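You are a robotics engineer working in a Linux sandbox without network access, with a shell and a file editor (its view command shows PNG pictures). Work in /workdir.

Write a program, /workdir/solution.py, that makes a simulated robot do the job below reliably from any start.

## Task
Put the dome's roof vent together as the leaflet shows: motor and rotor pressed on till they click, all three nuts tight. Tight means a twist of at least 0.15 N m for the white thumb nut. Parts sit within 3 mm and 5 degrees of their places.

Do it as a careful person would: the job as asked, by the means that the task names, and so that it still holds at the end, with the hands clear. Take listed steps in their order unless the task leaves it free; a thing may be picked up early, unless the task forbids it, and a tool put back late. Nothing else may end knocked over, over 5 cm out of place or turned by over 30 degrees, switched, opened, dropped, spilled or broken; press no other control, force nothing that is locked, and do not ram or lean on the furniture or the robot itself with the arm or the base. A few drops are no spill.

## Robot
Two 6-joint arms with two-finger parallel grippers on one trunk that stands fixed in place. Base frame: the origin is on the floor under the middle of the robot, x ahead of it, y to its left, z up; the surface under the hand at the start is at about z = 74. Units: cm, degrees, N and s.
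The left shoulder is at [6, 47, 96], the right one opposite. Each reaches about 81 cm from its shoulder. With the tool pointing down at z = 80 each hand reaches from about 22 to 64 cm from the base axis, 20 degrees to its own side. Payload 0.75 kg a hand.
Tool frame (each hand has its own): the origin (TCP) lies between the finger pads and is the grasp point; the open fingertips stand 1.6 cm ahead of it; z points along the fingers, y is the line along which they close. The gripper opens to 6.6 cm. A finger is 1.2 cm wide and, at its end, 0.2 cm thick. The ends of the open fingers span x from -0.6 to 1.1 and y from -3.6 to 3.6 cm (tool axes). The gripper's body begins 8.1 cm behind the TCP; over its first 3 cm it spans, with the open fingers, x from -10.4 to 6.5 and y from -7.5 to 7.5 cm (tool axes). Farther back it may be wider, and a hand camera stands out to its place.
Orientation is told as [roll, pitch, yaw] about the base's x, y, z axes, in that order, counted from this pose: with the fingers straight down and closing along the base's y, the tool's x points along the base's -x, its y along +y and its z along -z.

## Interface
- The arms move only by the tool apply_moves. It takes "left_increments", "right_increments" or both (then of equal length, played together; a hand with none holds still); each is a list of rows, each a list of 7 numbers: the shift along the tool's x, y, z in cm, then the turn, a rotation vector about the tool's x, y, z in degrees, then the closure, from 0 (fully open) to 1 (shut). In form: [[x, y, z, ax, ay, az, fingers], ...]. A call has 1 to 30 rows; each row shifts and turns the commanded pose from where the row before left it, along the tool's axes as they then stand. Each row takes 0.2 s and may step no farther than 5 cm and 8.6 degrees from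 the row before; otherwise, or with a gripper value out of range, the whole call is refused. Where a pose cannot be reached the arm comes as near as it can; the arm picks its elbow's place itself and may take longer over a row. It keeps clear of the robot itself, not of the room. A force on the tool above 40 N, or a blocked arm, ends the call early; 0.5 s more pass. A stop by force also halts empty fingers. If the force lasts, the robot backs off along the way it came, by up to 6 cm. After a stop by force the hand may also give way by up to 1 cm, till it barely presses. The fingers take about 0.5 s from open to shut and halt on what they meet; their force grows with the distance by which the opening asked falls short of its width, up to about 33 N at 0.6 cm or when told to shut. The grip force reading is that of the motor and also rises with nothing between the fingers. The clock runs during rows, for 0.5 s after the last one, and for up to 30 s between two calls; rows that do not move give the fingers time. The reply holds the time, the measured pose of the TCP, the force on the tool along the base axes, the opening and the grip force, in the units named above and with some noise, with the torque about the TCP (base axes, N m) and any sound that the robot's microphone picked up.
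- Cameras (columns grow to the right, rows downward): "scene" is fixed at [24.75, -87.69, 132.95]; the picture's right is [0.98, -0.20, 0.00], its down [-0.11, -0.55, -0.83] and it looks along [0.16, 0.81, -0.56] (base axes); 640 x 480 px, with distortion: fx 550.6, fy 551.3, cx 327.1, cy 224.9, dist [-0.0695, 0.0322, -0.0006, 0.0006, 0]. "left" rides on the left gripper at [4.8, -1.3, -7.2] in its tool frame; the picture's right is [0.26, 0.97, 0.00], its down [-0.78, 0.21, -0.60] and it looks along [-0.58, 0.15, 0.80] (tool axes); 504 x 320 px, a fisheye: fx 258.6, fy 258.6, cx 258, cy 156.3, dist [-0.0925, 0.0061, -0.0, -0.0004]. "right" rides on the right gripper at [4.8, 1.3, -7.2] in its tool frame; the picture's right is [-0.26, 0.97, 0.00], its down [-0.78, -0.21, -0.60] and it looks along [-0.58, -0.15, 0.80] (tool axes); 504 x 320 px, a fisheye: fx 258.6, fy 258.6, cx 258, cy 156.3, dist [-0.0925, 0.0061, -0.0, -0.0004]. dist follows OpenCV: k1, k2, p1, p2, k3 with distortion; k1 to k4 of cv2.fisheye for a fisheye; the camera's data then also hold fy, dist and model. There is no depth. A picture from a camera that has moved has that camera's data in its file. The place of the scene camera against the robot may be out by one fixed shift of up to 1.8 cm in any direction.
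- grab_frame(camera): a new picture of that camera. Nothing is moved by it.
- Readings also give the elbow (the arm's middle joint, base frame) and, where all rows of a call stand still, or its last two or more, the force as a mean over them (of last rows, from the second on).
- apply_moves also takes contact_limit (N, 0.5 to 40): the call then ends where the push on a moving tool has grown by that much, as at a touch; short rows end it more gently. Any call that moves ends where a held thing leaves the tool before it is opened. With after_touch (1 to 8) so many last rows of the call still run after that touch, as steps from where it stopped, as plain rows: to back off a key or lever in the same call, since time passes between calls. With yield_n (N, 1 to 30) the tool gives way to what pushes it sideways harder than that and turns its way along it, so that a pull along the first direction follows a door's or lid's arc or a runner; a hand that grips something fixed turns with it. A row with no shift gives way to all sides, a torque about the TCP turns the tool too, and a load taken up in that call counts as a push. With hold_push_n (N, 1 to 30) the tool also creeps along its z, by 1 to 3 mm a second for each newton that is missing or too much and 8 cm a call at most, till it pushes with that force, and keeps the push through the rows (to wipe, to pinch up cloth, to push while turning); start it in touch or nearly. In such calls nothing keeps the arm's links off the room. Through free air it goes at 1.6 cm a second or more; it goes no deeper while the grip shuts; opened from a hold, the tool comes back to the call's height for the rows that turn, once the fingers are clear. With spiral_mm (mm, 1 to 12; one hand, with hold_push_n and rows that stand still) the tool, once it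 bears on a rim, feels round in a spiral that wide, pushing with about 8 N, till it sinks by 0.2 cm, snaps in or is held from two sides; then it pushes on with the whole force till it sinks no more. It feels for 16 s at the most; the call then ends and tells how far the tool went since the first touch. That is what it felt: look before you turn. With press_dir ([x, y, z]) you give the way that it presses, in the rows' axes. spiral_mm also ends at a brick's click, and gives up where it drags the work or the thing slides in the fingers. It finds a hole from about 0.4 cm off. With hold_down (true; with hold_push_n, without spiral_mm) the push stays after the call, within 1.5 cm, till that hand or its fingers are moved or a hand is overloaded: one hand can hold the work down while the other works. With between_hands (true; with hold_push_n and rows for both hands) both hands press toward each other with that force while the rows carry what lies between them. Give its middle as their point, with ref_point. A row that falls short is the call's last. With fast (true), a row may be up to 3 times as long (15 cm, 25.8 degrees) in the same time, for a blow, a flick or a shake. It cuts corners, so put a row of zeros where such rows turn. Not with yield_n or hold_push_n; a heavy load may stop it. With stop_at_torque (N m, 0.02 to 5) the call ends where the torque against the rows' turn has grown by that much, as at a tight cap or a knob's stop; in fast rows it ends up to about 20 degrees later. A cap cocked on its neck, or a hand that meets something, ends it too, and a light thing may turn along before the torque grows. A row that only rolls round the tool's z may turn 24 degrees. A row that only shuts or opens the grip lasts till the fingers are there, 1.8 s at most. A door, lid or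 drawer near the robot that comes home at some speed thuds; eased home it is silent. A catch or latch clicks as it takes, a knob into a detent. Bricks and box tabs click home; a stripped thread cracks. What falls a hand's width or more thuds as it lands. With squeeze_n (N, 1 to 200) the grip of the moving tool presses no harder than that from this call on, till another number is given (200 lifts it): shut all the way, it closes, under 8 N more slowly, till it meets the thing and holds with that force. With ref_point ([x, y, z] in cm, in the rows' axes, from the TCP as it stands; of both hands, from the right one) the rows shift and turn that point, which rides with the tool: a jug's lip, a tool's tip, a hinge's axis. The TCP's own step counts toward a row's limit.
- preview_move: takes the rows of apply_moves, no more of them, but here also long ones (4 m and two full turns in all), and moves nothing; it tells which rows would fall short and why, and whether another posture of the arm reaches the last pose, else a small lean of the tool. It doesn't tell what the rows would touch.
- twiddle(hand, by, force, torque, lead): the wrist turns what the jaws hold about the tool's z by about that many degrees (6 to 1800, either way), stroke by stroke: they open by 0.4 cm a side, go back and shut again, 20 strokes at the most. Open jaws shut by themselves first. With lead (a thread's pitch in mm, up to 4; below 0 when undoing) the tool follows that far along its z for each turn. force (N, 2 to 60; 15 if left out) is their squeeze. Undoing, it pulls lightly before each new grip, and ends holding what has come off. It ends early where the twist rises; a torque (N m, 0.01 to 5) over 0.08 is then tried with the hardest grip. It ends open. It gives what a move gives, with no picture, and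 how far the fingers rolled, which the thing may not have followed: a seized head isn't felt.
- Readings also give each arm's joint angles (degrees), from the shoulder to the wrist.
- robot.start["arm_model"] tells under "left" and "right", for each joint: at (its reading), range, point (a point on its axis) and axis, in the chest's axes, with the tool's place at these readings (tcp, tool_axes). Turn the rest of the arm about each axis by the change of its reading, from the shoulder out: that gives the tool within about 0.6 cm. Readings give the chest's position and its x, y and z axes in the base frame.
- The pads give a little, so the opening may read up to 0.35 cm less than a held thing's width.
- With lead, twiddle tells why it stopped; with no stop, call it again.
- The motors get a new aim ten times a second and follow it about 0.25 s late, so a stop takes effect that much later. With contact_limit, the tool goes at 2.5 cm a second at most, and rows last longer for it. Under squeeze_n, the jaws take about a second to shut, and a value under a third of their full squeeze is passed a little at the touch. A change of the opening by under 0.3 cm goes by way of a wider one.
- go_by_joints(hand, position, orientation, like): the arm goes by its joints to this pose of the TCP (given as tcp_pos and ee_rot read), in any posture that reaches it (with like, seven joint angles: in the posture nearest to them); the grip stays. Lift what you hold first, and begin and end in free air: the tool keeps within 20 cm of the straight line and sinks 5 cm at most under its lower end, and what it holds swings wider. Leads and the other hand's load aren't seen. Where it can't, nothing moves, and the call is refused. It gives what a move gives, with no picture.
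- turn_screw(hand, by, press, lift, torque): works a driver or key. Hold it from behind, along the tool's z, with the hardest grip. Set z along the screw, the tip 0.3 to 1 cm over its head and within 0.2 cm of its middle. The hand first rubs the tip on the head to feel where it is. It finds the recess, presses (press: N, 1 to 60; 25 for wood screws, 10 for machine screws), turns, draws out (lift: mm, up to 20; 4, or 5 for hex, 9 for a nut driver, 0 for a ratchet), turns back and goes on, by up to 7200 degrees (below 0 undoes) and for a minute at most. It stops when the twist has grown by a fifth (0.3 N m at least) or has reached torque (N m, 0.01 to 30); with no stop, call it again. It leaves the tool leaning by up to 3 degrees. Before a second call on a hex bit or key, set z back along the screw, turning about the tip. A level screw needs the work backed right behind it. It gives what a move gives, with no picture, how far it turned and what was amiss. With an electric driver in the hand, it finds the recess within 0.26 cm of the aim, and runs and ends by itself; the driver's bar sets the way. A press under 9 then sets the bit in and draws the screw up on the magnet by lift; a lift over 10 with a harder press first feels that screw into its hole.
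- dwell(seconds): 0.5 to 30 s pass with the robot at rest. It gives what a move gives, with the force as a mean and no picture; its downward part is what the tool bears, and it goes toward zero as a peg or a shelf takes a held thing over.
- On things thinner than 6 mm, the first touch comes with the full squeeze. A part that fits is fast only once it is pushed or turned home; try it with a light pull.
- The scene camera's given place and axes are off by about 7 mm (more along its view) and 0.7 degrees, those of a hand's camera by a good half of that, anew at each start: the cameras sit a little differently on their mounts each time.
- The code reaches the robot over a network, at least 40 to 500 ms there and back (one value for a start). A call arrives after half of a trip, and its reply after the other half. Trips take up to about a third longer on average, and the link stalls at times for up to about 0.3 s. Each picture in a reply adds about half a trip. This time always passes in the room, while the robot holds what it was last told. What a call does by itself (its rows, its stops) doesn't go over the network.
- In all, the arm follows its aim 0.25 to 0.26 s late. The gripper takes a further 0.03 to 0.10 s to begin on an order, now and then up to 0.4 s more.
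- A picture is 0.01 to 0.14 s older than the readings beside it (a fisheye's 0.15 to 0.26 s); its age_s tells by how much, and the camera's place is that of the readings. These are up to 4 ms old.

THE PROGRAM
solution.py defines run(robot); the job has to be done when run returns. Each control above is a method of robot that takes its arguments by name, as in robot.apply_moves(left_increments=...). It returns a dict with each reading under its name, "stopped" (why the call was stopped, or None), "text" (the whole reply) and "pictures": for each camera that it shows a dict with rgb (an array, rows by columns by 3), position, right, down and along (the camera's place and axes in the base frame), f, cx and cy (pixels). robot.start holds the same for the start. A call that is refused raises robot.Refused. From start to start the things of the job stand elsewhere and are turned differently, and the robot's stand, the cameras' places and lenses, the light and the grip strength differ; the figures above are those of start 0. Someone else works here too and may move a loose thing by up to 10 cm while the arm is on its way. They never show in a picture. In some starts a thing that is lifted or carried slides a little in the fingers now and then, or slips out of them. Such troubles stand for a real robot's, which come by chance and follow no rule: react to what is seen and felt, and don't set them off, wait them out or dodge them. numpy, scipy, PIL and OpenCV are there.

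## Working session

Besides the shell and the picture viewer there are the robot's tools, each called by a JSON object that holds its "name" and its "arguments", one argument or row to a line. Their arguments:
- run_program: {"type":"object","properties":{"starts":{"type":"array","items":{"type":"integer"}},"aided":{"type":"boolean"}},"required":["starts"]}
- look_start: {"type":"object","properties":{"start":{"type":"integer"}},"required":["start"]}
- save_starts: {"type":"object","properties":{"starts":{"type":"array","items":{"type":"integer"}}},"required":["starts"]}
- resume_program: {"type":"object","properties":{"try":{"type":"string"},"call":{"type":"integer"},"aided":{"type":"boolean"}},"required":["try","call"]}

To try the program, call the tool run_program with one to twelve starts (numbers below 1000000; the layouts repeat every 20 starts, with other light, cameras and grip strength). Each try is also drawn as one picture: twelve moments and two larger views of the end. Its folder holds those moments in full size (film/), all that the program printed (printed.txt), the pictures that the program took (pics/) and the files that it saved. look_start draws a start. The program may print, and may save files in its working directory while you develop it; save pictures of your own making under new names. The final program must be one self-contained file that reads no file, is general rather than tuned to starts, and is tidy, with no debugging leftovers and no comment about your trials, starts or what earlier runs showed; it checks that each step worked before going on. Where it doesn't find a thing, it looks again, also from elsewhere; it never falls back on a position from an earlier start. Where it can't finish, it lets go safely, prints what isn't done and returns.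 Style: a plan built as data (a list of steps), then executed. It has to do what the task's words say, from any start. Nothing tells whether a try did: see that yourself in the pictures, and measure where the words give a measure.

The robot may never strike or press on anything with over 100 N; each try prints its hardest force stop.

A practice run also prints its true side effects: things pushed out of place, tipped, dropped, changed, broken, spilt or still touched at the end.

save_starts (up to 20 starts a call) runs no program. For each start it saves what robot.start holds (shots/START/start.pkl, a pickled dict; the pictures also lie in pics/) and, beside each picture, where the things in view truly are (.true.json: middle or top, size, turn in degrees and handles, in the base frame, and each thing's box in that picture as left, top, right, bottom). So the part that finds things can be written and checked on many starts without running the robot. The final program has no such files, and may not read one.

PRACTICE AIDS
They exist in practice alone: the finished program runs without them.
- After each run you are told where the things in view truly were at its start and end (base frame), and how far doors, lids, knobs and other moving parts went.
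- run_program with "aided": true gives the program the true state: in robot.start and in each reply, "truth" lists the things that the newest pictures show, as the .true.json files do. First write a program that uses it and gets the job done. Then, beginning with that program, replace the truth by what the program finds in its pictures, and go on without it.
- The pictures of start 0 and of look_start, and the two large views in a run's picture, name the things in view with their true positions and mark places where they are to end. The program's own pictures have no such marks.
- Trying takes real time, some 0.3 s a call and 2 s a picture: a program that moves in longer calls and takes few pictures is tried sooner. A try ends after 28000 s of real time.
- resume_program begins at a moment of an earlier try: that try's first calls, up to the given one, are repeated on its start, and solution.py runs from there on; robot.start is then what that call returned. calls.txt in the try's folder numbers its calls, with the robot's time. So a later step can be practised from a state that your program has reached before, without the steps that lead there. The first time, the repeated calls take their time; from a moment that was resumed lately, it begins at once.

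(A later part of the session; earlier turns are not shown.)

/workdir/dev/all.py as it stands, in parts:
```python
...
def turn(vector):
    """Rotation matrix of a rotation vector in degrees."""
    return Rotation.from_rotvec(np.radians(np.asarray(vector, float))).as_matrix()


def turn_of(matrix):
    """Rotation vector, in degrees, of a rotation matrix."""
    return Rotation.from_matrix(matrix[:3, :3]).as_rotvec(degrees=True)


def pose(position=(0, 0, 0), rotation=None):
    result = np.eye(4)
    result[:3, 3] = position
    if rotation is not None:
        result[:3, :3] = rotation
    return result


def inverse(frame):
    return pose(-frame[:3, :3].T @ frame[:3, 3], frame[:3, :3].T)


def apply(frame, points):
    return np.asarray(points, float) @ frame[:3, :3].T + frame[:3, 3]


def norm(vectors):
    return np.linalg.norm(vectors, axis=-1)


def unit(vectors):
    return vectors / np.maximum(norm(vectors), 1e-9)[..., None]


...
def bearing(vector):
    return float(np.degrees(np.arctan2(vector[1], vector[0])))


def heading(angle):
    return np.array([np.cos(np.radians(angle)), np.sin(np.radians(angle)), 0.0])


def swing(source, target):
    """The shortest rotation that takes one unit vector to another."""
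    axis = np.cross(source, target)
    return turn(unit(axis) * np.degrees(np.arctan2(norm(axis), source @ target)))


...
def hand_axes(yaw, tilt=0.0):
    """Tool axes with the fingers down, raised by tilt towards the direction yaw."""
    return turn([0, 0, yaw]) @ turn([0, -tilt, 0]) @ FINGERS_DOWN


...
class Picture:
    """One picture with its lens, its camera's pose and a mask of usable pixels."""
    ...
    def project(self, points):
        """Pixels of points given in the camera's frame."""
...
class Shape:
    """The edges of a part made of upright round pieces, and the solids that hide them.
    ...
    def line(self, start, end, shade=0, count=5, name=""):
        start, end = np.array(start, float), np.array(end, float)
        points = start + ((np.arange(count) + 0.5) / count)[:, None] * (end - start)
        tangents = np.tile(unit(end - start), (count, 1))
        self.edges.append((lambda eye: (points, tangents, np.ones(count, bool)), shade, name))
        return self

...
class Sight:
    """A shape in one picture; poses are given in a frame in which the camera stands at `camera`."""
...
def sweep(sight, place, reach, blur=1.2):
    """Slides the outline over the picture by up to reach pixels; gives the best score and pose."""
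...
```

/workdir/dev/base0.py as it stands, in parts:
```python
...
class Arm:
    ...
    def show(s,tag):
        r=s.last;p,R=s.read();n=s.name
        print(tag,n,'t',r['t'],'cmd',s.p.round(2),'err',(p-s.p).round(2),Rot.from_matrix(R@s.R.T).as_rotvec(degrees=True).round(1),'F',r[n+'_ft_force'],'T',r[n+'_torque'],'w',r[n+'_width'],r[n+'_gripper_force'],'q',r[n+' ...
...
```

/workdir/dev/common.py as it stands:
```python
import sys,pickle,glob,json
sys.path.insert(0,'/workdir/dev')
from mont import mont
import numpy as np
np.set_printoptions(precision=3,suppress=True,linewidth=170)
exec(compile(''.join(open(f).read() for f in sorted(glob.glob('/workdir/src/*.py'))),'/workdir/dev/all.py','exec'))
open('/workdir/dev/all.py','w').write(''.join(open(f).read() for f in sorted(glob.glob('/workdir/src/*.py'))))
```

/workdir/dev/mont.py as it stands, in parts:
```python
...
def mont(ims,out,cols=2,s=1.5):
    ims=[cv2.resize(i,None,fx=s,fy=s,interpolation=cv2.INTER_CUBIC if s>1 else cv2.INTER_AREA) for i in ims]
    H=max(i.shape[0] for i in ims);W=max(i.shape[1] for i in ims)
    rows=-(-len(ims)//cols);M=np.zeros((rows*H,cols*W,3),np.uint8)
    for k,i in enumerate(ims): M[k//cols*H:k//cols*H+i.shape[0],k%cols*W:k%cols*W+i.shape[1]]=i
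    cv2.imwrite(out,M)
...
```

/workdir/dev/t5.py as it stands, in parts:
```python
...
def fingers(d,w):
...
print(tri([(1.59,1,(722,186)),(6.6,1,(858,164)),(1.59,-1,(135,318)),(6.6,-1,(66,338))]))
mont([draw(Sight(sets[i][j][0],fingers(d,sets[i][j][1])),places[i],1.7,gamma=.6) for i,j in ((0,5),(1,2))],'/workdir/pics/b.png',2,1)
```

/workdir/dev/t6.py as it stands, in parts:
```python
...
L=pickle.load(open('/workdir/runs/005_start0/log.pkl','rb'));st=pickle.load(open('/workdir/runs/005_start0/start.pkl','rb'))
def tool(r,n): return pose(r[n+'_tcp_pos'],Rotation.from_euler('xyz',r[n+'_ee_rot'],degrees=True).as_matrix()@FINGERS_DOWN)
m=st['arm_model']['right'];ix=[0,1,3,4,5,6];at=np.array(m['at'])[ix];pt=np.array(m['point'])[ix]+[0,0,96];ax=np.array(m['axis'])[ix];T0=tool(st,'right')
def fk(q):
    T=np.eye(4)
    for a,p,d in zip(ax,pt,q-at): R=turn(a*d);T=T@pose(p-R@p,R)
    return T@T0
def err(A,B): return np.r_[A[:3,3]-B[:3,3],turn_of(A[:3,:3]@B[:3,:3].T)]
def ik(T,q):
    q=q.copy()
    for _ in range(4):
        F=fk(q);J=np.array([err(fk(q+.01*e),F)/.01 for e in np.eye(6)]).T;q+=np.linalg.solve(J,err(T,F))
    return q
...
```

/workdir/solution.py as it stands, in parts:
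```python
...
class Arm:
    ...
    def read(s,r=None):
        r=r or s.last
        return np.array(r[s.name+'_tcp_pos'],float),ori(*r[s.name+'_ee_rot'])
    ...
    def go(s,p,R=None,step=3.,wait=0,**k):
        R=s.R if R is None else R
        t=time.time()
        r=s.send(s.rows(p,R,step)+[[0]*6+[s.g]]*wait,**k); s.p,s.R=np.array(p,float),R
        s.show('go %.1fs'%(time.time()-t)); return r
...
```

```bash
cd /workdir/dev; cat > t7.py <<'E'
from t6 import *
X=[];Y=[]
for r in L:
    T=tool(r['read'],'right');C=pose(*r['cmd']);q=np.array(r['read']['right_joint angles'])[ix];qr=ik(T,q);qc=ik(C,q)
    F=fk(qr);J=np.array([err(fk(qr+.01*e),F)/.01 for e in np.eye(6)]).T;J[:3]*=np.degrees(1)/100
    Y.append(J.T@np.r_[r['read']['right_ft_force'],r['read']['right_torque']]);X.append(qc-qr)
X=np.array(X);Y=np.array(Y);print(qr-q)
for j in range(6):
    a=np.polyfit(X[:,j],Y[:,j],1);print(j,'Nm/deg',a,'kp',a[0]*57.3,'res',np.std(Y[:,j]-np.polyval(a,X[:,j])))
L4=pickle.load(open('/workdir/runs/004_start0/log.pkl','rb'))
for r in L4[:24:3]:
    T=tool(r['read'],'right');q=np.array(r['read']['right_joint angles'])[ix];print(q,ik(T,q)-q)
E
python3 t7.py; grep -n "go " ../runs/004_start0/printed.txt | sed -n 2,12p | cut -c1-220
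```

```text
[-0.063 -0.014 -0.012  0.026 -0.056  0.01 ]
0 Nm/deg [-0.439 -0.039] kp -25.174003641716606 res 0.30192259159168394
1 Nm/deg [-0.186 -0.022] kp -10.65209251138766 res 1.1352516328149365
2 Nm/deg [-3.231  0.659] kp -185.1120425702588 res 1.5058048425278996
3 Nm/deg [-0.355  0.066] kp -20.32777349650814 res 0.10805140382383933
4 Nm/deg [1.932 0.368] kp 110.71142967530221 res 1.062414117040182
5 Nm/deg [-0.059 -0.001] kp -3.3938918789186974 res 0.020537609471309257
[38.8 43.3 53.8  0.1 93.1  1.1] [ 0.008 -0.007 -0.046  0.025 -0.03  -0.054]
[41.5 41.3 61.4 -0.2 77.3 81.6] [-0.01   0.007  0.039  0.027 -0.098 -0.02 ]
[ 39.5  10.9 124.   -3.8  16.4   4.8] [ 0.012  0.035 -0.103  0.059  0.035 -0.019]
[ 23.8  15.5 118.9  47.8  28.1 -74.9] [-0.022  0.062 -0.074  0.043  0.073 -0.024]
[ 18.9   6.6 136.2 -38.4   7.6  39.6] [-0.034 -0.057  0.014  0.7   -0.071 -0.669]
[ 28.9   4.2 132.7  -2.5  32.3   2.7] [-0.014  0.01  -0.089  0.095  0.033 -0.137]
[ 49.3  11.1 124.4   2.5  33.8  -2.5] [-0.006 -0.07   0.04   0.198 -0.012 -0.189]
[57.  37.3 84.6  2.7 69.4 -2.1] [-0.015  0.045 -0.074  0.089  0.021 -0.025]
3:go 1.3s right t 5.2 cmd [ 45.92 -14.67  90.23] err [-0.08 -0.23  0.18] [-0.1  0.  -0.3] F [-10.7, -9.5, -1.9] T [0.18, -0.1, -0.05] w 6.6 0.0 q [38.8, 43.3, 0.0, 53.8, 0.1, 93.1, 1.1] None []
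4:go 0.9s right t 7.2 cmd [ 44.92 -15.72  87.86] err [-0.2  -0.13 -1.35] [-1.1  1.3 -0.1] F [9.1, 7.8, -1.7] T [-0.09, 0.17, 0.0] w 6.6 0.0 q [38.8, 35.4, 0.0, 75.3, -0.1, 71.1, 1.0] None []
5:go 1.3s right t 10.0 cmd [ 44.68 -13.38  87.86] err [ 0.18 -0.18  0.14] [ 0.  -0.3  0.2] F [-8.2, -7.4, -0.7] T [0.07, -0.15, 0.04] w 6.6 0.1 q [40.8, 36.1, 0.0, 70.8, -0.2, 72.9, 40.5] None []
6:go 1.6s right t 12.9 cmd [ 46.03 -11.31  87.86] err [ 0.12 -0.25  0.15] [-0.1 -0.2 -0.1] F [-9.2, -7.9, -1.4] T [0.07, -0.21, 0.02] w 6.6 0.1 q [41.5, 41.3, 0.0, 61.4, -0.2, 77.3, 81.6] None []
7:go 2.6s right t 18.1 cmd [ 46.78 -17.53  87.86] err [-0.08 -0.05 -1.45] [-1.3  1.5 -0. ] F [9.3, 6.9, -0.7] T [-0.17, 0.12, 0.01] w 6.6 0.1 q [35.9, 36.7, 0.0, 73.1, -0.2, 72.2, -44.1] None []
8:go 1.3s right t 21.1 cmd [ 42.23 -17.69  87.34] err [ 0.13 -0.18 -1.03] [-0.7  0.9  0.3] F [7.9, 4.6, -2.2] T [-0.1, 0.17, -0.02] w 6.6 0.1 q [38.8, 21.4, 0.0, 100.9, -0.2, 44.0, 0.6] None []
9:go 1.0s right t 23.3 cmd [ 38.9  -20.03  86.37] err [ 0.05 -0.27 -0.71] [-1.   0.7 -0.1] F [5.7, 4.3, -2.2] T [-0.12, 0.16, -0.04] w 6.6 0.0 q [39.5, 10.9, 0.0, 124.0, -3.8, 16.4, 4.8] None []
10:go 0.8s right t 25.0 cmd [ 35.68 -22.27  83.91] err [1.97 1.01 0.94] [-6.   7.5 -0. ] F [4.2, 4.1, -3.2] T [-0.16, 0.1, -0.08] w 6.6 0.2 q [39.7, 9.2, 0.0, 132.6, -21.2, 3.1, 22.5] None []
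11:go 1.2s right t 27.7 cmd [ 35.81 -15.23  84.33] err [1.7  0.87 0.89] [-5.2  6.2  0.1] F [-3.8, -6.4, 0.4] T [0.19, 0.0, 0.14] w 6.6 0.0 q [57.1, 19.9, 0.0, 112.6, -47.8, 36.1, 82.2] None []
12:go 1.6s right t 30.9 cmd [ 41.02 -24.35  84.33] err [1.84 1.24 1.14] [-5.2  6.2  0.2] F [-6.9, -1.7, 0.6] T [-0.09, -0.17, -0.08] w 6.6 0.0 q [23.8, 15.5, 0.0, 118.9, 47.8, 28.1, -74.9] None []
13:go 1.3s right t 33.9 cmd [ 35. -28.  90.] err [2.39 1.37 2.04] [-4.7  6.3  0.2] F [-6.9, -3.8, -1.7] T [0.11, -0.14, -0.02] w 6.6 0.0 q [33.2, 13.3, 0.0, 100.3, -0.5, 74.3, 3.2] None []
```

```bash
cd /workdir/dev; cat > t7.py <<'E'
import t6
from t6 import *
t6.T0=pose(np.array(m['tcp'])+[0,0,96],Rotation.from_matrix(np.array(m['tool_axes']).T).as_matrix())
L4=pickle.load(open('/workdir/runs/004_start0/log.pkl','rb'))
for LL in (L,L4[:34]):
    E=np.array([err(tool(r['read'],'right'),fk(np.array(r['read']['right_joint angles'])[ix])) for r in LL]);print(E.mean(0),E.std(0))
    M=[inverse(fk(np.array(r['read']['right_joint angles'])[ix]))@Picture(r['pictures']['right']).camera for r in LL];E=np.array([err(a,M[0]) for a in M]);print(E.std(0))
print([r['read']['chest position'] for r in L4[:6]])
for r in L[:60]:
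    q=np.array(r['read']['right_joint angles'])[ix];qc=ik(pose(*r['cmd']),q);print(q[[1,2,4]],(qc-q)[[1,2,4]].round(2),end=' ; ')
E
python3 t7.py
```

```text
[ 0.004 -0.009  0.003  0.013  0.008  0.003] [0.026 0.028 0.027 0.043 0.047 0.056]
[0.019 0.033 0.031 0.037 0.05  0.055]
[-0.001  0.009  0.005  0.025  0.006  0.014] [0.02  0.029 0.031 0.048 0.043 0.049]
[0.028 0.029 0.03  0.029 0.049 0.044]
[[-0.01, 0.02, 96.0], [-0.01, 0.02, 96.0], [-0.01, 0.02, 96.0], [-0.01, 0.02, 96.0], [-0.01, 0.02, 96.0], [-0.01, 0.02, 96.0]]
[37.8 68.5 73.1] [ 0.69  0.06 -0.11] ; [37.8 68.7 72.9] [ 0.69 -0.14  0.09] ; [37.9 68.8 72.9] [ 0.59 -0.24  0.09] ; [37.9 68.8 72.9] [ 0.59 -0.24  0.09] ; [37.9 68.8 72.8] [ 0.59 -0.24  0.19] ; [38.  68.8 72.8] [ 0.49 -0.24  0.19] ; [38.  68.9 72.8] [ 0.49 -0.34  0.19] ; [38.  68.9 72.8] [ 0.33 -0.55  0.55] ; [38.1 68.7 73.3] [ 0.07 -0.56  0.42] ; [38.1 68.6 73.7] [-0.08 -0.67  0.4 ] ; [38.1 68.3 74.2] [-0.23 -0.59  0.27] ; [38.1 68.1 74.5] [-0.38 -0.62  0.35] ; [38.1 67.6 75. ] [-0.53 -0.35  0.22] ; [38.1 67.4 75.4] [-0.67 -0.39  0.2 ] ; [38.1 67.3 75.7] [-0.81 -0.53  0.29] ; [38.1 66.7 76.3] [-0.95 -0.18  0.07] ; [38.1 66.6 76.4] [-1.08 -0.34  0.36] ; [38.  66.6 76.4] [-0.85 -0.08 -0.03] ; [38.  66.5 76.3] [-0.71  0.27 -0.31] ; [38.  66.6 75.9] [-0.57  0.41 -0.3 ] ; [38.  66.6 75.7] [-0.43  0.65 -0.48] ; [38.  66.8 75.2] [-0.28  0.68 -0.35] ; [38.  67.1 74.8] [-0.13  0.61 -0.33] ; [38.  67.4 74.3] [ 0.02  0.53 -0.2 ] ; [38.  67.7 73.8] [ 0.17  0.44 -0.08] ; [38.  67.9 73.5] [ 0.33  0.45 -0.15] ; [38.2 68.2 73. ] [ 0.29  0.36 -0.01] ; [38.3 68.6 72.6] [0.36 0.16 0.02] ; [38.4 68.7 72.3] [ 0.43  0.26 -0.04] ; [38.6 68.8 72.2] [ 0.4   0.35 -0.3 ] ; [38.6 69.  71.7] [ 0.57  0.33 -0.16] ; [38.8 69.4 71.1] [0.55 0.11 0.08] ; [38.8 69.5 71.1] [ 0.37 -0.17  0.44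] ; [38.8 69.5 71.3] [ 0.2  -0.35  0.6 ] ; [38.8 69.4 71.9] [ 0.03 -0.44  0.36] ; [38.9 69.3 72.3] [-0.24 -0.54  0.32] ; [38.9 68.9 72.7] [-0.41 -0.34  0.29] ; [38.9 68.  73.1] [ 0.13 -0.41  0.32] ; [39.3 67.  73.5] [ 0.27 -0.4   0.37] ; [39.9 66.  73.9] [ 0.22 -0.4   0.42] ; [40.5 64.8 74.5] [ 0.18 -0.22  0.28] ; [41.  63.7 75.1] [ 0.24 -0.16  0.15] ; [41.  64.  74.9] [-0.32  0.58 -0.12] ; [41.  64.9 74.6] [-0.88  0.7  -0.28] ; [41.  66.1 74.1] [-1.43  0.5  -0.23] ; [40.9 66.9 73.8] [-1.87  0.69 -0.38] ; [40.3 68.2 73.1] [-1.81  0.36 -0.11] ; [39.8 69.  72.8] [-1.83  0.51 -0.24] ; [39.3 69.8 72.5] [-1.85  0.66 -0.36] ; [38.8 70.9 72. ] [-1.87  0.48 -0.27] ; [38.4 71.8 71.5] [-1.98  0.5  -0.18] ; [37.9 72.4 71.3] [-1.98  0.8  -0.38] ; [37.9 72.4 71.3] [-1.48 -0.1   0.02] ; [37.8 72.1 71.3] [-0.87 -0.72  0.43] ; [37.8 71.2 71.7] [-0.35 -0.74  0.44] ; [37.8 70.1 72.2] [ 0.17 -0.59  0.36] ; [38.  69.1 72.6] [ 0.49 -0.54  0.39] ; [38.1 69.  72.7] [ 0.4  -0.45  0.29] ; [38.2 68.8 72.8] [ 0.3  -0.26  0.2 ] ; [38.2 68.7 72.8] [ 0.31 -0.18  0.2 ] ; 
```

```bash
cd /workdir; cat > src/e_hand.py <<'E'
# ---------------------------------------------------------------- the hands

TABLE = 74.0
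FULL_WIDTH = 6.6
FINGER_TIP = 1.6
WRIST_LENGTH = 20.0
FINGER_HULLS = [  # x, distance outward from the pad, z
    [(-0.12, 0, 1.6), (0.86, 0, 1.6), (0.86, 0.22, 1.6), (-1.3, 0.32, -1.7), (1.51, 0.32, -1.7), (1.51, 1.65, -1.7)],
    [(-1.3, 0.32, -1.7), (1.51, 0.32, -1.7), (1.51, 1.65, -1.7), (-2.3, 0.6, -4.4), (2.05, 0.6, -4.4), (2.05, 2.8, -4.4)],
    [(-2.3, 0.6, -4.4), (2.5, 0.65, -4.4), (2.52, 2.8, -4.25), (3.0, 0.7, -5.3), (3.0, 2.9, -5.3),
     (-2.9, 0.6, -7.0), (2.0, 0.6, -7.5), (2.0, 4.0, -7.0), (-2.9, 4.0, -7.0)],
]


def fingers_shape(width):
    shape = Shape()
    for side in (1, -1):
        back_root, back_tip, tip_back, tip_front, front_tip, front_root = (
            (x, side * (width / 2 + y), z) for x, y, z in (
                (-2.2, 0.57, -4.17), (-0.18, 0.012, 1.43), (0.1, 0, FINGER_TIP), (0.7, 0, FINGER_TIP),
                (0.89, 0.29, 1.43), (1.505, 1.64, -1.67)))
        shape.line(back_root, back_tip, side, 16).line(tip_back, tip_front, side, 6).line(front_tip, front_root, side, 16)
    return shape


def gap(target, frame):
    """Shift (cm) and turn (degrees) from a frame to a target, along the base's axes."""
    return np.concatenate([target[:3, 3] - frame[:3, 3], turn_of(target[:3, :3] @ frame[:3, :3].T)])


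def shifted(frame, shift, spin=(0, 0, 0)):
    """The frame moved along, and turned about, the base's axes."""
    return pose(frame[:3, 3] + shift, turn(spin) @ frame[:3, :3])


class Arm:
    """The kinematics of one arm."""

    def __init__(self, model, chest):
        self.live = [index for index, (low, high) in enumerate(model["range"]) if high > low]
        self.rest = np.array(model["at"])[self.live]
        self.limits = np.array(model["range"])[self.live]
        self.points = apply(chest, np.array(model["point"])[self.live])
        self.axes = unit(np.array(model["axis"])[self.live] @ chest[:3, :3].T)
        self.home = chest @ pose(model["tcp"], Rotation.from_matrix(np.array(model["tool_axes"]).T).as_matrix())
        self.shoulder = self.points[1]

    def forward(self, joints):
        """The tool's pose and its change per degree of each joint."""
        frame, axes, points = np.eye(4), [], []
        rotations = Rotation.from_rotvec(self.axes * np.radians(joints - self.rest)[:, None]).as_matrix()
        for axis, point, rotation in zip(self.axes, self.points, rotations):
            axes.append(frame[:3, :3] @ axis)
            points.append(apply(frame, point))
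            frame = frame @ pose(point - rotation @ point, rotation)
        frame = frame @ self.home
        return frame, np.hstack([np.radians(np.cross(axes, frame[:3, 3] - np.array(points))), axes]).T

    def solve(self, target, joints):
        for _ in range(60):
            frame, jacobian = self.forward(joints)
            step = np.linalg.solve(jacobian.T @ jacobian + 1e-5 * np.eye(6), jacobian.T @ gap(target, frame))
            joints = joints + step * min(1, 10 / max(np.abs(step).max(), 1e-9))
            if np.abs(step).max() < 1e-3:
                break
        return joints


class Hand:
    """One arm with its gripper and camera.

    Its joints truly stand at their readings plus `bias`, and friction leaves each behind its
    command by `lag[0]` when it turns one way and by `lag[1]` the other way. Both are learnt on the go.
    """

    def __init__(self, robot, side):
        start = robot.start
        self.robot, self.side = robot, side
        self.arm = Arm(start["arm_model"][side], pose(start["chest position"], np.array(start["chest axes"]).T))
        self.bias = np.zeros(6)
        self.bias_spread = np.diag([0.5, 1.0, 1.0, 2.0, 2.0, 0.5]) ** 2
        self.lag = np.array([[-0.2, -1.7, -0.45, -0.3, -0.3, -0.3], [0.2, 0.35, 0.45, 0.3, 0.3, 0.3]])
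        self.take(start)
        self.command = self.arm.forward(self.joints)[0]
        self.closure = float(np.clip(1 - self.width / FULL_WIDTH, 0, 1))
        self.mount = inverse(self.command) @ Picture(start["pictures"][side]).camera
        self.sounds = []

    def take(self, reply):
        """Notes the readings of a reply."""
        self.reply = reply
        axes = Rotation.from_euler("xyz", reply[self.side + "_ee_rot"], degrees=True).as_matrix() @ FINGERS_DOWN
        joints = np.array(reply[self.side + "_joint angles"])[self.arm.live]
        self.joints = self.arm.solve(pose(reply[self.side + "_tcp_pos"], axes), joints)
        self.width = reply[self.side + "_width"]
        self.force = np.array(reply[self.side + "_ft_force"])
        self.torque = np.array(reply[self.side + "_torque"])

    @property
    def tool(self):
        return self.arm.forward(self.joints + self.bias)[0]

    def facing(self, point):
        """The direction in which the arm points when it reaches for a point."""
        return bearing(np.asarray(point)[:2] - self.arm.shoulder[:2])

    def look(self):
        """A new picture from the hand's camera, with the fingers masked."""
        picture = Picture(self.robot.grab_frame(camera=self.side)["pictures"][self.side])
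        picture.camera = self.tool @ self.mount
        self.mask_fingers(picture)
        return picture

    def mask_fingers(self, picture):
        mask = np.zeros_like(picture.usable)
        for side in (1, -1):
            for hull in FINGER_HULLS:
                corners = (np.array(hull) + [0, self.width / 2, 0]) * [1, side, 1]
                points = corners + np.linspace(0, 1, 5)[:, None, None, None] * (corners[:, None] - corners)
                pixels = picture.project(apply(inverse(self.mount), points.reshape(-1, 3)))
                cv2.fillConvexPoly(mask, cv2.convexHull(np.round(pixels).astype(np.int32)), 1)
        picture.usable[cv2.dilate(mask, np.ones((7, 7), np.uint8)) > 0] = 0

    def calibrate(self, pictures):
        """Finds how the camera sits on its mount from the outlines of the open fingers."""
        sights = [Sight(Picture(data), fingers_shape(self.width), self.mount) for data in pictures]
        starts = [sweep(sights[-1], pose(depth * self.mount[:3, 2]), 24) for depth in np.arange(-1.2, 1.3, 0.3)]
        fits = [Fit(sights, start, [0.4, 0.4, 0.4, 0.3, 0.3, 0.3], expected=np.eye(4))
                for _, start in sorted(starts, key=lambda found: -found[0])[:3]]
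        best = max(fits, key=lambda fit: fit.score)
        if best.score > 0.75:
            self.mount = inverse(best.place) @ self.mount
        return best.score > 0.75

    def send(self, commands, **options):
        """Plays commanded poses as rows; tells whether all of them ran."""
        for first in range(0, len(commands), 30):
            rows = []
            for command in commands[first:first + 30]:
                step = inverse(self.command) @ command
                rows.append([float(value) for value in (*step[:3, 3], *turn_of(step), self.closure)])
                self.command = command
            rows = np.round(rows, 5).tolist()
            self.take(self.robot.apply_moves(**{self.side + "_increments": rows}, **options))
            if self.reply["stopped"]:
                self.command = self.arm.forward(self.joints)[0]
                return False
        return True

    def move(self, *targets, step=2.5, learn=True, **options):
        """Goes in straight lines through the targets, at step cm a row, commanding ahead of the friction."""
        frame, joints, commands = self.tool, self.joints, []
        for target in targets:
            way = gap(target, frame)
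            count = int(max(norm(way[:3]) / step, norm(way[3:]) / min(2.5 * step, 6))) + 1
            for index in range(1, count + 1):
                part = way * index / count
                following = self.arm.solve(shifted(frame, part[:3], part[3:]), joints + self.bias) - self.bias
                forward = np.clip((following - joints) * count / 0.1 + 0.5, 0, 1)
                joints, lag = following, self.lag[0] + forward * (self.lag[1] - self.lag[0])
                commands.append(self.arm.forward(joints + lag)[0])
            frame = target
        lead_in = gap(commands[0], self.command)
        count = int(max(norm(lead_in[:3]) / 3, norm(lead_in[3:]) / 7)) + 1
        commands[:0] = [shifted(self.command, *np.split(lead_in * index / count, 2)) for index in range(1, count)]
        done = self.send(commands, **options)
        if done and learn:
            short = np.clip(joints - self.joints, -1.5, 1.5)
            self.lag += short * (0.15 + 0.4 * np.array([1 - forward, forward]))
            self.lag = np.sort(self.lag, 0)
        return done

    def settle(self, target, within=0.06, height=0.15, tries=5):
        """Goes to a pose, and again until the readings agree with it."""
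        for _ in range(tries):
            self.move(target, step=1.5)
            miss = gap(target, self.tool)
            if norm(miss[:2]) < within and abs(miss[2]) < height:
                return True
        return False

    def grip(self, width, squeeze=200):
        """Opens or shuts the fingers to a width."""
        self.closure = float(np.clip(1 - width / FULL_WIDTH, 0, 1))
        self.send([self.command] * 2, squeeze_n=squeeze)


E
cat > dev/build.py <<'E'
import sys,glob
parts=sorted(glob.glob('/workdir/src/*.py'))+['/workdir/dev/'+a for a in sys.argv[1:]]
open('/workdir/solution.py','w').write(''.join(open(f).read() for f in parts).rstrip()+'\n')
import py_compile;py_compile.compile('/workdir/solution.py',cfile='/tmp/x.pyc',doraise=True)
E
cat > dev/spy.py <<'E'


import pickle, sys, time, traceback
np.set_printoptions(precision=2, suppress=True, linewidth=200)
LOG = []
class Spy:
    def __init__(self, robot):
        self._r = robot; self.Refused = robot.Refused; self.start = dict(robot.start); self.n = 0
        self.truth = robot.start.get('truth'); self.t = 0
        self.f = open('moves.txt', 'w')
    def __getattr__(self, name):
        def call(**k):
            r = getattr(self._r, name)(**k); self.n += 1
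            self.truth = r.get('truth', self.truth); self.t = r.get('t', self.t)
            if name != 'grab_frame' and 't' in r:
                s = 'left' if 'left_increments' in k or k.get('hand') == 'left' else 'right'
                extra = {a: b for a, b in r.items() if not a.startswith(('left_', 'right_', 'chest', 'left joints', 'right joints')) and a not in ('t', 'text', 'pictures', 'truth') and b is not None}
                print(self.n, r['t'], name[:7], s[0], {a: (len(b) if 'incr' in a else b) for a, b in k.items()}, r[s + '_tcp_pos'], r[s + '_ee_rot'], 'F', r[s + '_ft_force'], 'T', r[s + '_torque'], 'w', r[s + '_width'], r[s + '_gripper_force'], extra or '', file=self.f, flush=True)
                if extra: print('   !', self.n, r['t'], name, extra)
            return r
        return call
    def true(self, word):
        return [t for t in self.truth or [] if word in t['name']]
    def tell(self, *words):
        return ' | '.join('%s %s y%g t%g' % (t['name'].split()[-1], t['centre'], t['yaw'], t['tilt']) for w in words for t in self.true(w))
_look = Hand.look
def look(self):
    p = _look(self)
    LOG.append(dict(n=self.robot.n, side=self.side, rgb=p.rgb.astype(np.uint8), camera=p.camera.copy(), mount=self.mount.copy(), width=self.width, truth=self.robot.truth,
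                    where=[f.name for f in traceback.extract_stack()[-7:-1]]))
    p.log = LOG[-1]
    return p
Hand.look = look
def spied(main):
    def run(robot):
        spy = Spy(robot)
        if 'arm_model' not in spy.start or 'scene' not in spy.start.get('pictures', {}):
            spy.resumed = True
            spy.start = dict(robot.dwell(seconds=0.5))
            spy.start['arm_model'] = robot.start.get('arm_model') or pickle.load(open('/workdir/shots/0/start.pkl', 'rb'))['arm_model']
            spy.start['pictures'] = {c: robot.grab_frame(camera=c)['pictures'][c] for c in ('scene', 'left', 'right')}
        out = sys.stdout; sys.stdout = open('out.txt', 'w', buffering=1)
        try:
            main(spy)
        except Exception:
            traceback.print_exc(file=sys.stdout); traceback.print_exc(file=out)
        finally:
            sys.stdout = out
            pickle.dump(LOG, open('log.pkl', 'wb'))
            print(''.join(open('out.txt').readlines()[-2:])[-400:])
    return run
E
cat > dev/x1.py <<'E'
def level(hand, place):
    """bias update so that a thing seen at place stands level on the table"""
    tool, J = hand.arm.forward(hand.joints + hand.bias)
    inhand = inverse(tool) @ place
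    J = J.copy(); J[:3] += np.radians(np.cross(J[3:].T, place[:3, 3] - tool[:3, 3])).T
    miss = np.r_[TABLE - place[2, 3], turn_of(swing(place[:3, 2], UP))[:2]]
    Hm = J[2:5]; P = hand.bias_spread + np.diag([0, .1, .1, .1, .1, 0]) ** 2
    K = P @ Hm.T @ np.linalg.inv(Hm @ P @ Hm.T + np.diag([.04, .25, .25]) ** 2)
    hand.bias = hand.bias + K @ miss; hand.bias_spread = P - K @ Hm @ P
    return hand.tool @ inhand
def see(P, shape, guess, spread, reach=16, covers=()):
    S = Sight(P, shape, covers=covers)
    return Fit([S], sweep(S, guess, reach)[1] if reach else guess, spread, (4, 3, 2, 2), expected=guess)
def desc(T): return '%s %s' % (T[:3, 3], turn_of(T))
def main(robot):
    R, L = Hand(robot, 'right'), Hand(robot, 'left')
    for h in (R, L): print(h.calibrate([robot.start['pictures'][h.side]]), h.mount[:3, 3])
    def hint(w): t = robot.true(w)[0]; return pose([*t['centre'][:2], TABLE], turn([0, 0, t['yaw'] + 90]))
    H = hint('housing'); M = hint('motor')
    yaw = R.facing(H[:3, 3])
    R.move(pose(H[:3, 3] + 14 * UP - 2 * heading(yaw), hand_axes(yaw)))
    f = see(R.look(), HOUSING, H, [1, 1, 1, 3, 3, 3], 36); H = level(R, f.place); print('housing', f.score, desc(H), R.bias)
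    ly = L.facing(H[:3, 3])
    L.move(pose(H[:3, 3] + 13 * UP - 15 * heading(ly), hand_axes(ly - 15, 25)))
    f = see(L.look(), HOUSING, H, [1, 1, 1, 3, 3, 3], 36); HL = level(L, f.place); print('housing L', f.score, desc(HL), L.bias, L.joints)
    ym = R.facing(M[:3, 3])
    def grasp(M, up): return pose(M[:3, 3] + (1.3 + 1.6 + up) * UP + 0.3 * heading(ym), hand_axes(ym))
    R.move(grasp(M, 10), grasp(M, 6))
    for up in (2.5, 0.8, 0):
        P = R.look(); f = see(P, MOTOR, M, [1, 1, .4, .5, .5, .1]); M = pose(f.place[:3, 3]); print('motor', f.score, desc(M), robot.tell('motor'))
        print(R.settle(grasp(M, up), .1), gap(grasp(M, up), R.tool), R.lag.ravel())
    f = see(R.look(), MOTOR, M, [1, 1, .4, .5, .5, .1], 6); print('before', f.score, desc(inverse(R.tool) @ f.place))
    R.grip(0)
    f = see(R.look(), MOTOR, M, [1, 1, .4, 2, 2, .1], 6); G = inverse(R.tool) @ f.place; print('held', f.score, G[:3, 3], G[:3, 2], R.width)
    def over(z): 
        T = pose(H[:3, 3] + z * UP, hand_axes(yaw)); return shifted(T, -T[:3, :3] @ G[:3, 3])
    R.move(shifted(R.tool, 9 * UP), over(9), over(6))
    for z in (4, 2.5, 1.7, 1.6, 1.5):
        P = R.look(); f = see(P, MOTOR, R.tool @ G, [.2, .2, .2, 1, 1, .1], 4); G = inverse(R.tool) @ f.place
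        g = see(P, HOUSING, H, [1, 1, 1, 1, 1, 3], 10, [(MOTOR, f.place)]); print('z', z, f.score, G[:3, 3], G[:3, 2], g.score, desc(inverse(g.place) @ f.place), robot.tell('motor', 'housing')); H = level(R, g.place)
        print(R.settle(over(z)), gap(over(z), R.tool))
    print('CALL', robot.n); L.look()
    for i in range(16):
        R.send([shifted(R.command, -0.3 * UP)])
        P = R.look(); f = see(P, MOTOR, R.tool @ G, [.2, .2, .2, 1, 1, .1], 4); G = inverse(R.tool) @ f.place
        g = see(P, HOUSING, H, [1, 1, 1, 1, 1, 3], 4, [(MOTOR, f.place)])
        print(i, R.tool[:3, 3], R.force, R.arm.solve(R.command, R.joints) - R.joints, G[:3, 3], desc(inverse(g.place) @ f.place), robot.tell('motor', 'housing'))
    L.look()
    R.send([shifted(R.command, 4 * UP)]); R.grip(4.5); R.move(shifted(R.tool, 9 * UP)); R.look(); L.look(); print(robot.tell('motor', 'housing'))
run = spied(main)
E
python3 dev/build.py spy.py x1.py
```

```text
(no output)
```

{"name": "run_program", "arguments": {
  "starts": [0],
  "aided": true
}}

```text
start 0: the program ran to its end; ended at 72 s after 79 calls; force stops 0; side effects: none; picture: runs/006_start0/film.png
truly, at the start (base frame, cm): vent housing middle [48.2, -14.2, 77.8], turned -90.0 degrees; insect screen middle [51.8, -35.2, 75.4], turned -86.0 degrees; solar hood middle [50.7, 5.8, 75.0], turned -90.0 degrees; fan motor middle [29.8, -17.8, 75.7], turned -105.0 degrees; fan rotor middle [36.7, -31.1, 75.0], turned -90.0 degrees; white thumb nut middle [29.5, 3.2, 74.8], turned -123.0 degrees; white thumb nut middle [28.7, -9.0, 74.8], turned -67.0 degrees; white thumb nut middle [34.9, -5.3, 74.8], turned -82.0 degrees; brass post middle [35.7, -59.2, 79.8], turned -90.0 degrees; brass post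 middle [40.7, -59.2, 79.8], turned -90.0 degrees; green mosaic pane middle [54.7, -52.9, 79.4], turned 0.0 degrees; yellow mosaic pane middle [54.7, -56.5, 79.4], turned 0.0 degrees; vent leaflet middle [72.0, -31.2, 87.3], turned -90.0 degrees; brass post middle [35.7, -64.2, 79.8], turned -90.0 degrees; brass post middle [40.7, -64.2, 79.8], turned -90.0 degrees; purple mosaic pane middle [54.7, -60.1, 79.4], turned 0.0 degrees
truly, at the end (base frame, cm): vent housing middle [47.9, -14.4, 77.8], turned -90.0 degrees; insect screen middle [51.8, -35.2, 75.4], turned -86.0 degrees; solar hood middle [50.7, 5.8, 75.0], turned -90.0 degrees; fan motor middle [47.9, -14.4, 76.6], turned -118.0 degrees; fan rotor middle [36.7, -31.1, 75.0], turned -90.0 degrees; white thumb nut middle [29.5, 3.2, 74.8], turned -123.0 degrees; white thumb nut middle [28.7, -9.0, 74.8], turned -67.0 degrees; white thumb nut middle [34.9, -5.3, 74.8], turned -82.0 degrees; vent leaflet middle [72.0, -31.2, 87.3], turned -90.0 degrees; green mosaic pane middle [54.7, -52.9, 79.4], turned 0.0 degrees; yellow mosaic pane middle [54.7, -56.5, 79.4], turned 0.0 degrees
   ! 75 68.3 apply_moves {'heard': 'pop'}
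motor [47.9, -14.4, 76.6] y-118 t0 | housing [47.9, -14.4, 77.8] y-90 t0
```

```bash
cd /workdir/runs/006_start0; cat out.txt | sed 's/  */ /g'; tail -7 moves.txt
```

```text
True [ 4.57 1.41 -7.65]
True [ 4.63 -1.18 -7.16]
housing 0.8603148065420059 [ 48.13 -13.45 74.04] [-0.06 0. -1.14] [ 0. 0.4 0.05 2.55 -1.52 -0. ]
housing L 0.742364408087555 [ 47.46 -14.01 74.06] [-0.06 -0.01 1.89] [ 0. 0.37 0.51 -0.44 2.63 0.01] [ 52.69 36.52 74.9 10.31 44.79 -23.06]
motor 0.7513954137553356 [ 29.74 -17.24 73.63] [0. 0. 0.] motor [29.8, -17.8, 75.7] y-105 t0
True [-0.02 0. -0.06 0.15 0.15 0.09] [-0.23 -1.61 -0.27 -0.07 -0.7 -0.53 0.16 0.69 0.5 0.61 0.09 -0.08]
motor 0.8280608745969121 [ 29.7 -17.24 73.54] [0. 0. 0.] motor [29.8, -17.8, 75.7] y-105 t0
True [-0.03 0. -0.13 -0.06 0.07 -0.12] [-0.24 -1.5 -0.24 -0.04 -0.65 -0.59 0.16 0.68 0.62 0.72 0.06 -0.1 ]
motor 0.8366019502854826 [ 29.67 -17.24 73.57] [0. 0. 0.] motor [29.8, -17.8, 75.7] y-105 t0
True [-0.03 -0. -0.13 0.18 0.04 -0.1 ] [-0.21 -1.5 -0.21 0.29 -0.67 -0.71 0.15 0.65 0.56 0.91 -0.11 -0.17]
before 0.8085470244621651 [0.32 0.02 3.04] [-77.25 162.38 -0.3 ]
held 0.8460006576240747 [ 0.34 -0.05 3.13] [ 0.01 0.01 -1. ] 3.06
z 4 0.8335210945708713 [ 0.34 -0.07 3.15] [ 0.01 0.01 -1. ] 0.858290921892569 [-0.12 0.09 5.45] [ -0.39 -0.02 -11.93] motor [48.0, -14.1, 81.8] y-118 t1 | housing [48.2, -14.2, 77.8] y-90 t0
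False [-0.1 -0.03 -0.07 0.01 0.05 -0.01]
z 2.5 0.8232046426204104 [ 0.34 -0.07 3.18] [ 0. 0.02 -1. ] 0.8435400486271941 [ 0.11 -0. 4.09] [ -0.67 -0.73 -11.98] motor [48.2, -14.2, 80.5] y-118 t0 | housing [48.2, -14.2, 77.8] y-90 t0
True [ 0.05 0.01 0.07 -0.13 -0.18 0.18]
z 1.7 0.8311475276212944 [ 0.37 -0.04 3.01] [ 0.01 0.02 -1. ] 0.8886941005568241 [-0.08 0.02 2.56] [ -0.39 -0.45 -12.26] motor [48.0, -14.2, 78.8] y-118 t0 | housing [48.2, -14.2, 77.8] y-90 t0
True [ 0.04 -0.03 -0.08 -0.06 0.2 -0.15]
z 1.6 0.8288270269033242 [ 0.35 -0.06 3.04] [ 0.02 0.02 -1. ] 0.871712023381901 [0. 0.05 1.74] [ -0.02 -1.38 -11.94] motor [48.0, -14.2, 77.9] y-118 t0 | housing [48.2, -14.2, 77.8] y-90 t0
False [ 0.17 0.11 0.23 0.28 -0.37 0.05]
z 1.5 0.8295983366990857 [ 0.36 -0.07 3.03] [ 0.01 0.02 -1. ] 0.8318642709407521 [-0.16 -0.17 1.4 ] [ -0.65 -1.01 -12.26] motor [47.9, -14.3, 77.6] y-118 t0 | housing [48.2, -14.2, 77.8] y-90 t0
True [-0.04 -0.01 0.01 -0.01 0.18 -0.14]
CALL 40
0 [ 48.14 -13.11 78.51] [-4.8 -4.5 0.7] [ 0.06 0.18 -0.5 0.4 -0.03 -0.1 ] [ 0.35 -0.08 3.03] [0.01 0.07 1.48] [ -0.29 -1.63 -11.9 ] motor [48.1, -14.1, 77.7] y-118 t0 | housing [48.2, -14.2, 77.8] y-90 t0
1 [ 48.19 -13.02 78.29] [-9.7 -7.7 0.4] [ 0.05 0.11 -0.2 0.28 -0.16 -0.06] [ 0.33 -0.07 3.05] [0.08 0.18 1.21] [ 0.1 -1.79 -11.9 ] motor [48.1, -14.0, 77.5] y-118 t1 | housing [48.2, -14.2, 77.8] y-90 t0
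2 [ 48.19 -13.04 78.1 ] [-8.4 -6.2 2.9] [ 0.06 0.17 -0.09 0.28 -0.43 -0.03] [ 0.33 -0.06 3.05] [0.07 0.16 1.04] [ 0.1 -1.6 -11.96] motor [48.1, -14.1, 77.3] y-118 t0 | housing [48.2, -14.2, 77.8] y-90 t0
3 [ 48.27 -13.06 78.04] [-10.1 -7.6 5. ] [ 0.13 0.22 0.32 0.27 -0.99 -0.04] [ 0.32 -0.06 3.06] [0.14 0.12 0.96] [ 0.3 -1.54 -11.91] motor [48.2, -14.1, 77.2] y-118 t0 | housing [48.2, -14.2, 77.8] y-90 t0
4 [ 48.3 -13.06 78.03] [-12.1 -11.7 8.3] [ 0.15 0.53 0.31 0.27 -1.19 -0.01] [ 0.32 -0.05 3.06] [0.16 0.13 0.95] [ 0.54 -1.47 -11.9 ] motor [48.2, -14.1, 77.2] y-118 t0 | housing [48.2, -14.2, 77.8] y-90 t0
5 [ 48.32 -13.06 78. ] [-14. -12.6 12.5] [ 0.17 0.77 0.41 0.26 -1.53 0.02] [ 0.31 -0.04 3.06] [0.17 0.12 0.94] [ 0.83 -1.47 -11.93] motor [48.2, -14.1, 77.2] y-118 t0 | housing [48.2, -14.2, 77.8] y-90 t0
6 [ 48.36 -13.04 77.98] [-16.4 -14.8 17.3] [ 0.18 1.03 0.47 0.26 -1.75 0.04] [ 0.31 -0.04 3.06] [0.17 0.11 0.93] [ 1.01 -1.48 -11.94] motor [48.3, -14.1, 77.2] y-118 t1 | housing [48.2, -14.1, 77.8] y-90 t0
7 [ 48.43 -13. 77.98] [-11.6 -10.2 19.5] [ 0.19 1.24 0.69 0.25 -2.08 0.07] [ 0.31 -0.03 3.06] [0.17 0.1 0.9 ] [ 1.39 -1.68 -11.9 ] motor [48.3, -14.0, 77.2] y-118 t1 | housing [48.3, -14.1, 77.8] y-90 t0
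8 [ 48.47 -12.97 77.63] [-9.7 -7.5 11.6] [ 0.19 1.1 0.86 0.25 -2.11 0.07] [ 0.35 -0.03 2.92] [0.1 0.06 0.27] [ 2.32 -2.82 -11.78] motor [48.4, -14.0, 76.5] y-118 t0 | housing [48.4, -14.0, 77.8] y-90 t0
9 [ 48.57 -12.87 77.13] [-7.5 -6.6 13.2] [ 0.17 0.91 0.82 0.26 -1.48 0.11] [ 0.37 -0.03 2.95] [0.14 0.08 0.15] [ 1.7 -1.84 -11.72] motor [48.4, -13.9, 76.5] y-118 t0 | housing [48.4, -14.0, 77.8] y-90 t0
10 [ 48.58 -12.86 77.13] [-9. -8.1 15.9] [ 0.17 1.2 0.88 0.25 -1.83 0.13] [ 0.4 -0.03 2.95] [0.12 0.06 0.16] [ 1.1 -1.15 -11.72] motor [48.4, -13.9, 76.5] y-118 t0 | housing [48.4, -13.9, 77.8] y-90 t0
11 [ 48.6 -12.86 77.13] [-12.3 -9.2 18.8] [ 0.17 1.58 0.76 0.25 -1.98 0.14] [ 0.41 -0.02 2.94] [0.11 0.05 0.17] [ 1.01 -0.83 -11.71] motor [48.4, -13.9, 76.5] y-118 t0 | housing [48.4, -13.9, 77.8] y-90 t0
12 [ 48.61 -12.86 77.12] [-14.6 -11.9 22.8] [ 0.18 1.87 0.78 0.24 -2.3 0.16] [ 0.42 -0.02 2.93] [0.1 0.05 0.17] [ 0.89 -0.75 -11.74] motor [48.5, -13.9, 76.5] y-118 t0 | housing [48.4, -13.9, 77.8] y-90 t0
13 [ 48.66 -12.83 77.05] [-12.1 -10.5 24. ] [ 0.19 2.08 0.86 0.24 -2.49 0.08] [ 0.48 -0.02 2.86] [0.1 0.05 0.18] [ 0.84 -0.67 -11.81] motor [48.5, -13.9, 76.5] y-118 t0 | housing [48.5, -13.9, 77.8] y-90 t0
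14 [ 48.72 -12.79 76.92] [-15. -12.9 24.8] [ 0.2 2.35 0.68 0.24 -2.28 0.08] [ 0.58 -0.02 2.72] [0.1 0.04 0.17] [ 0.76 -0.74 -11.75] motor [48.5, -13.9, 76.5] y-118 t0 | housing [48.5, -13.9, 77.8] y-90 t0
15 [ 48.74 -12.78 76.9 ] [-13.7 -12.5 27.8] [ 0.2 2.61 0.74 0.23 -2.6 0.1 ] [ 0.6 -0.02 2.69] [0.09 0.04 0.18] [ 0.68 -0.62 -11.78] motor [48.5, -13.9, 76.5] y-118 t0 | housing [48.5, -13.9, 77.8] y-90 t0
 ! 75 68.3 apply_moves {'heard': 'pop'}
motor [47.9, -14.4, 76.6] y-118 t0 | housing [47.9, -14.4, 77.8] y-90 t0
66 62.0 apply_m r {'right_increments': 1} [48.92, -13.66, 77.5] [-2.4, 0.0, 39.1] F [-14.6, -11.9, 22.8] T [-0.28, 0.46, -0.03] w 3.06 32.9 
68 63.5 apply_m r {'right_increments': 1} [48.97, -13.63, 77.43] [-2.4, -0.1, 39.0] F [-12.1, -10.5, 24.0] T [-0.32, 0.45, 0.0] w 3.06 33.1 
70 64.9 apply_m r {'right_increments': 1} [49.03, -13.59, 77.3] [-2.4, -0.4, 39.0] F [-15.0, -12.9, 24.8] T [-0.36, 0.5, -0.01] w 3.06 32.9 
72 66.3 apply_m r {'right_increments': 1} [49.05, -13.58, 77.28] [-2.4, -0.4, 39.0] F [-13.7, -12.5, 27.8] T [-0.33, 0.6, -0.02] w 3.06 32.9 
75 68.3 apply_m r {'right_increments': 1} [48.54, -13.98, 77.33] [-2.4, 1.5, 38.9] F [2.5, 0.9, -1.6] T [0.19, -0.26, 0.0] w 3.06 33.2 {'heard': 'pop'}
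76 69.7 apply_m r {'right_increments': 2, 'squeeze_n': 200} [48.53, -14.02, 77.39] [-2.4, 1.7, 38.9] F [5.7, 4.2, -2.4] T [-0.04, -0.01, 0.02] w 4.47 0.0 
77 71.6 apply_m r {'right_increments': 5} [48.51, -14.08, 86.31] [-2.5, 1.6, 38.8] F [-2.3, -1.1, -4.5] T [0.11, -0.19, 0.01] w 4.47 0.1 
```

```bash
cd /workdir/dev; cat > show.py <<'E'
from dims import *
# show.py run idx,idx,... scale cols [x0,y0,x1,y1]
run=glob.glob('/workdir/runs/%s*'%sys.argv[1])[0]
L=pickle.load(open(run+'/log.pkl','rb'))
box=list(map(int,sys.argv[5].split(','))) if len(sys.argv)>5 else [0,0,504,320]
ims=[]
for a in sys.argv[2].split(','):
    r=[r for r in L if r['n']>=int(a[1:])][0] if a[0]=='n' else L[int(a)]
    im=(255*(r['rgb'][box[1]:box[3],box[0]:box[2],::-1]/255.)**.75).astype(np.uint8).copy();cv2.putText(im,str(r['n']),(2,12),0,.4,(0,255,255));ims.append(im)
mont(ims,'/workdir/pics/b.png',int(sys.argv[4]),float(sys.argv[3]))
E
python3 show.py 006 n41,n56,n58,n73,-2,-1 1.6 3 100,0,420,220; cat ../runs/006_start0/moves.txt | sed -n 35,41p
```

```text
54 53.4 apply_m r {'right_increments': 1} [48.68, -13.85, 78.36] [-2.4, 0.6, 39.0] F [-16.4, -14.8, 17.3] T [-0.15, 0.27, -0.01] w 3.06 33.3 
56 54.8 apply_m r {'right_increments': 1} [48.75, -13.81, 78.36] [-2.4, 0.5, 39.0] F [-11.6, -10.2, 19.5] T [-0.26, 0.38, -0.01] w 3.06 32.2 
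58 56.3 apply_m r {'right_increments': 1} [48.79, -13.78, 78.01] [-2.4, 0.5, 39.0] F [-9.7, -7.5, 11.6] T [-0.07, 0.09, 0.01] w 3.09 32.7 
60 57.7 apply_m r {'right_increments': 1} [48.89, -13.67, 77.51] [-2.4, 0.1, 39.1] F [-7.5, -6.6, 13.2] T [-0.2, 0.25, -0.02] w 3.06 33.1 
62 59.2 apply_m r {'right_increments': 1} [48.9, -13.66, 77.51] [-2.4, 0.1, 39.1] F [-9.0, -8.1, 15.9] T [-0.26, 0.37, -0.03] w 3.06 33.0 
64 60.6 apply_m r {'right_increments': 1} [48.91, -13.66, 77.51] [-2.4, 0.0, 39.1] F [-12.3, -9.2, 18.8] T [-0.25, 0.44, 0.04] w 3.06 32.9 
66 62.0 apply_m r {'right_increments': 1} [48.92, -13.66, 77.5] [-2.4, 0.0, 39.1] F [-14.6, -11.9, 22.8] T [-0.28, 0.46, -0.03] w 3.06 32.9 
```

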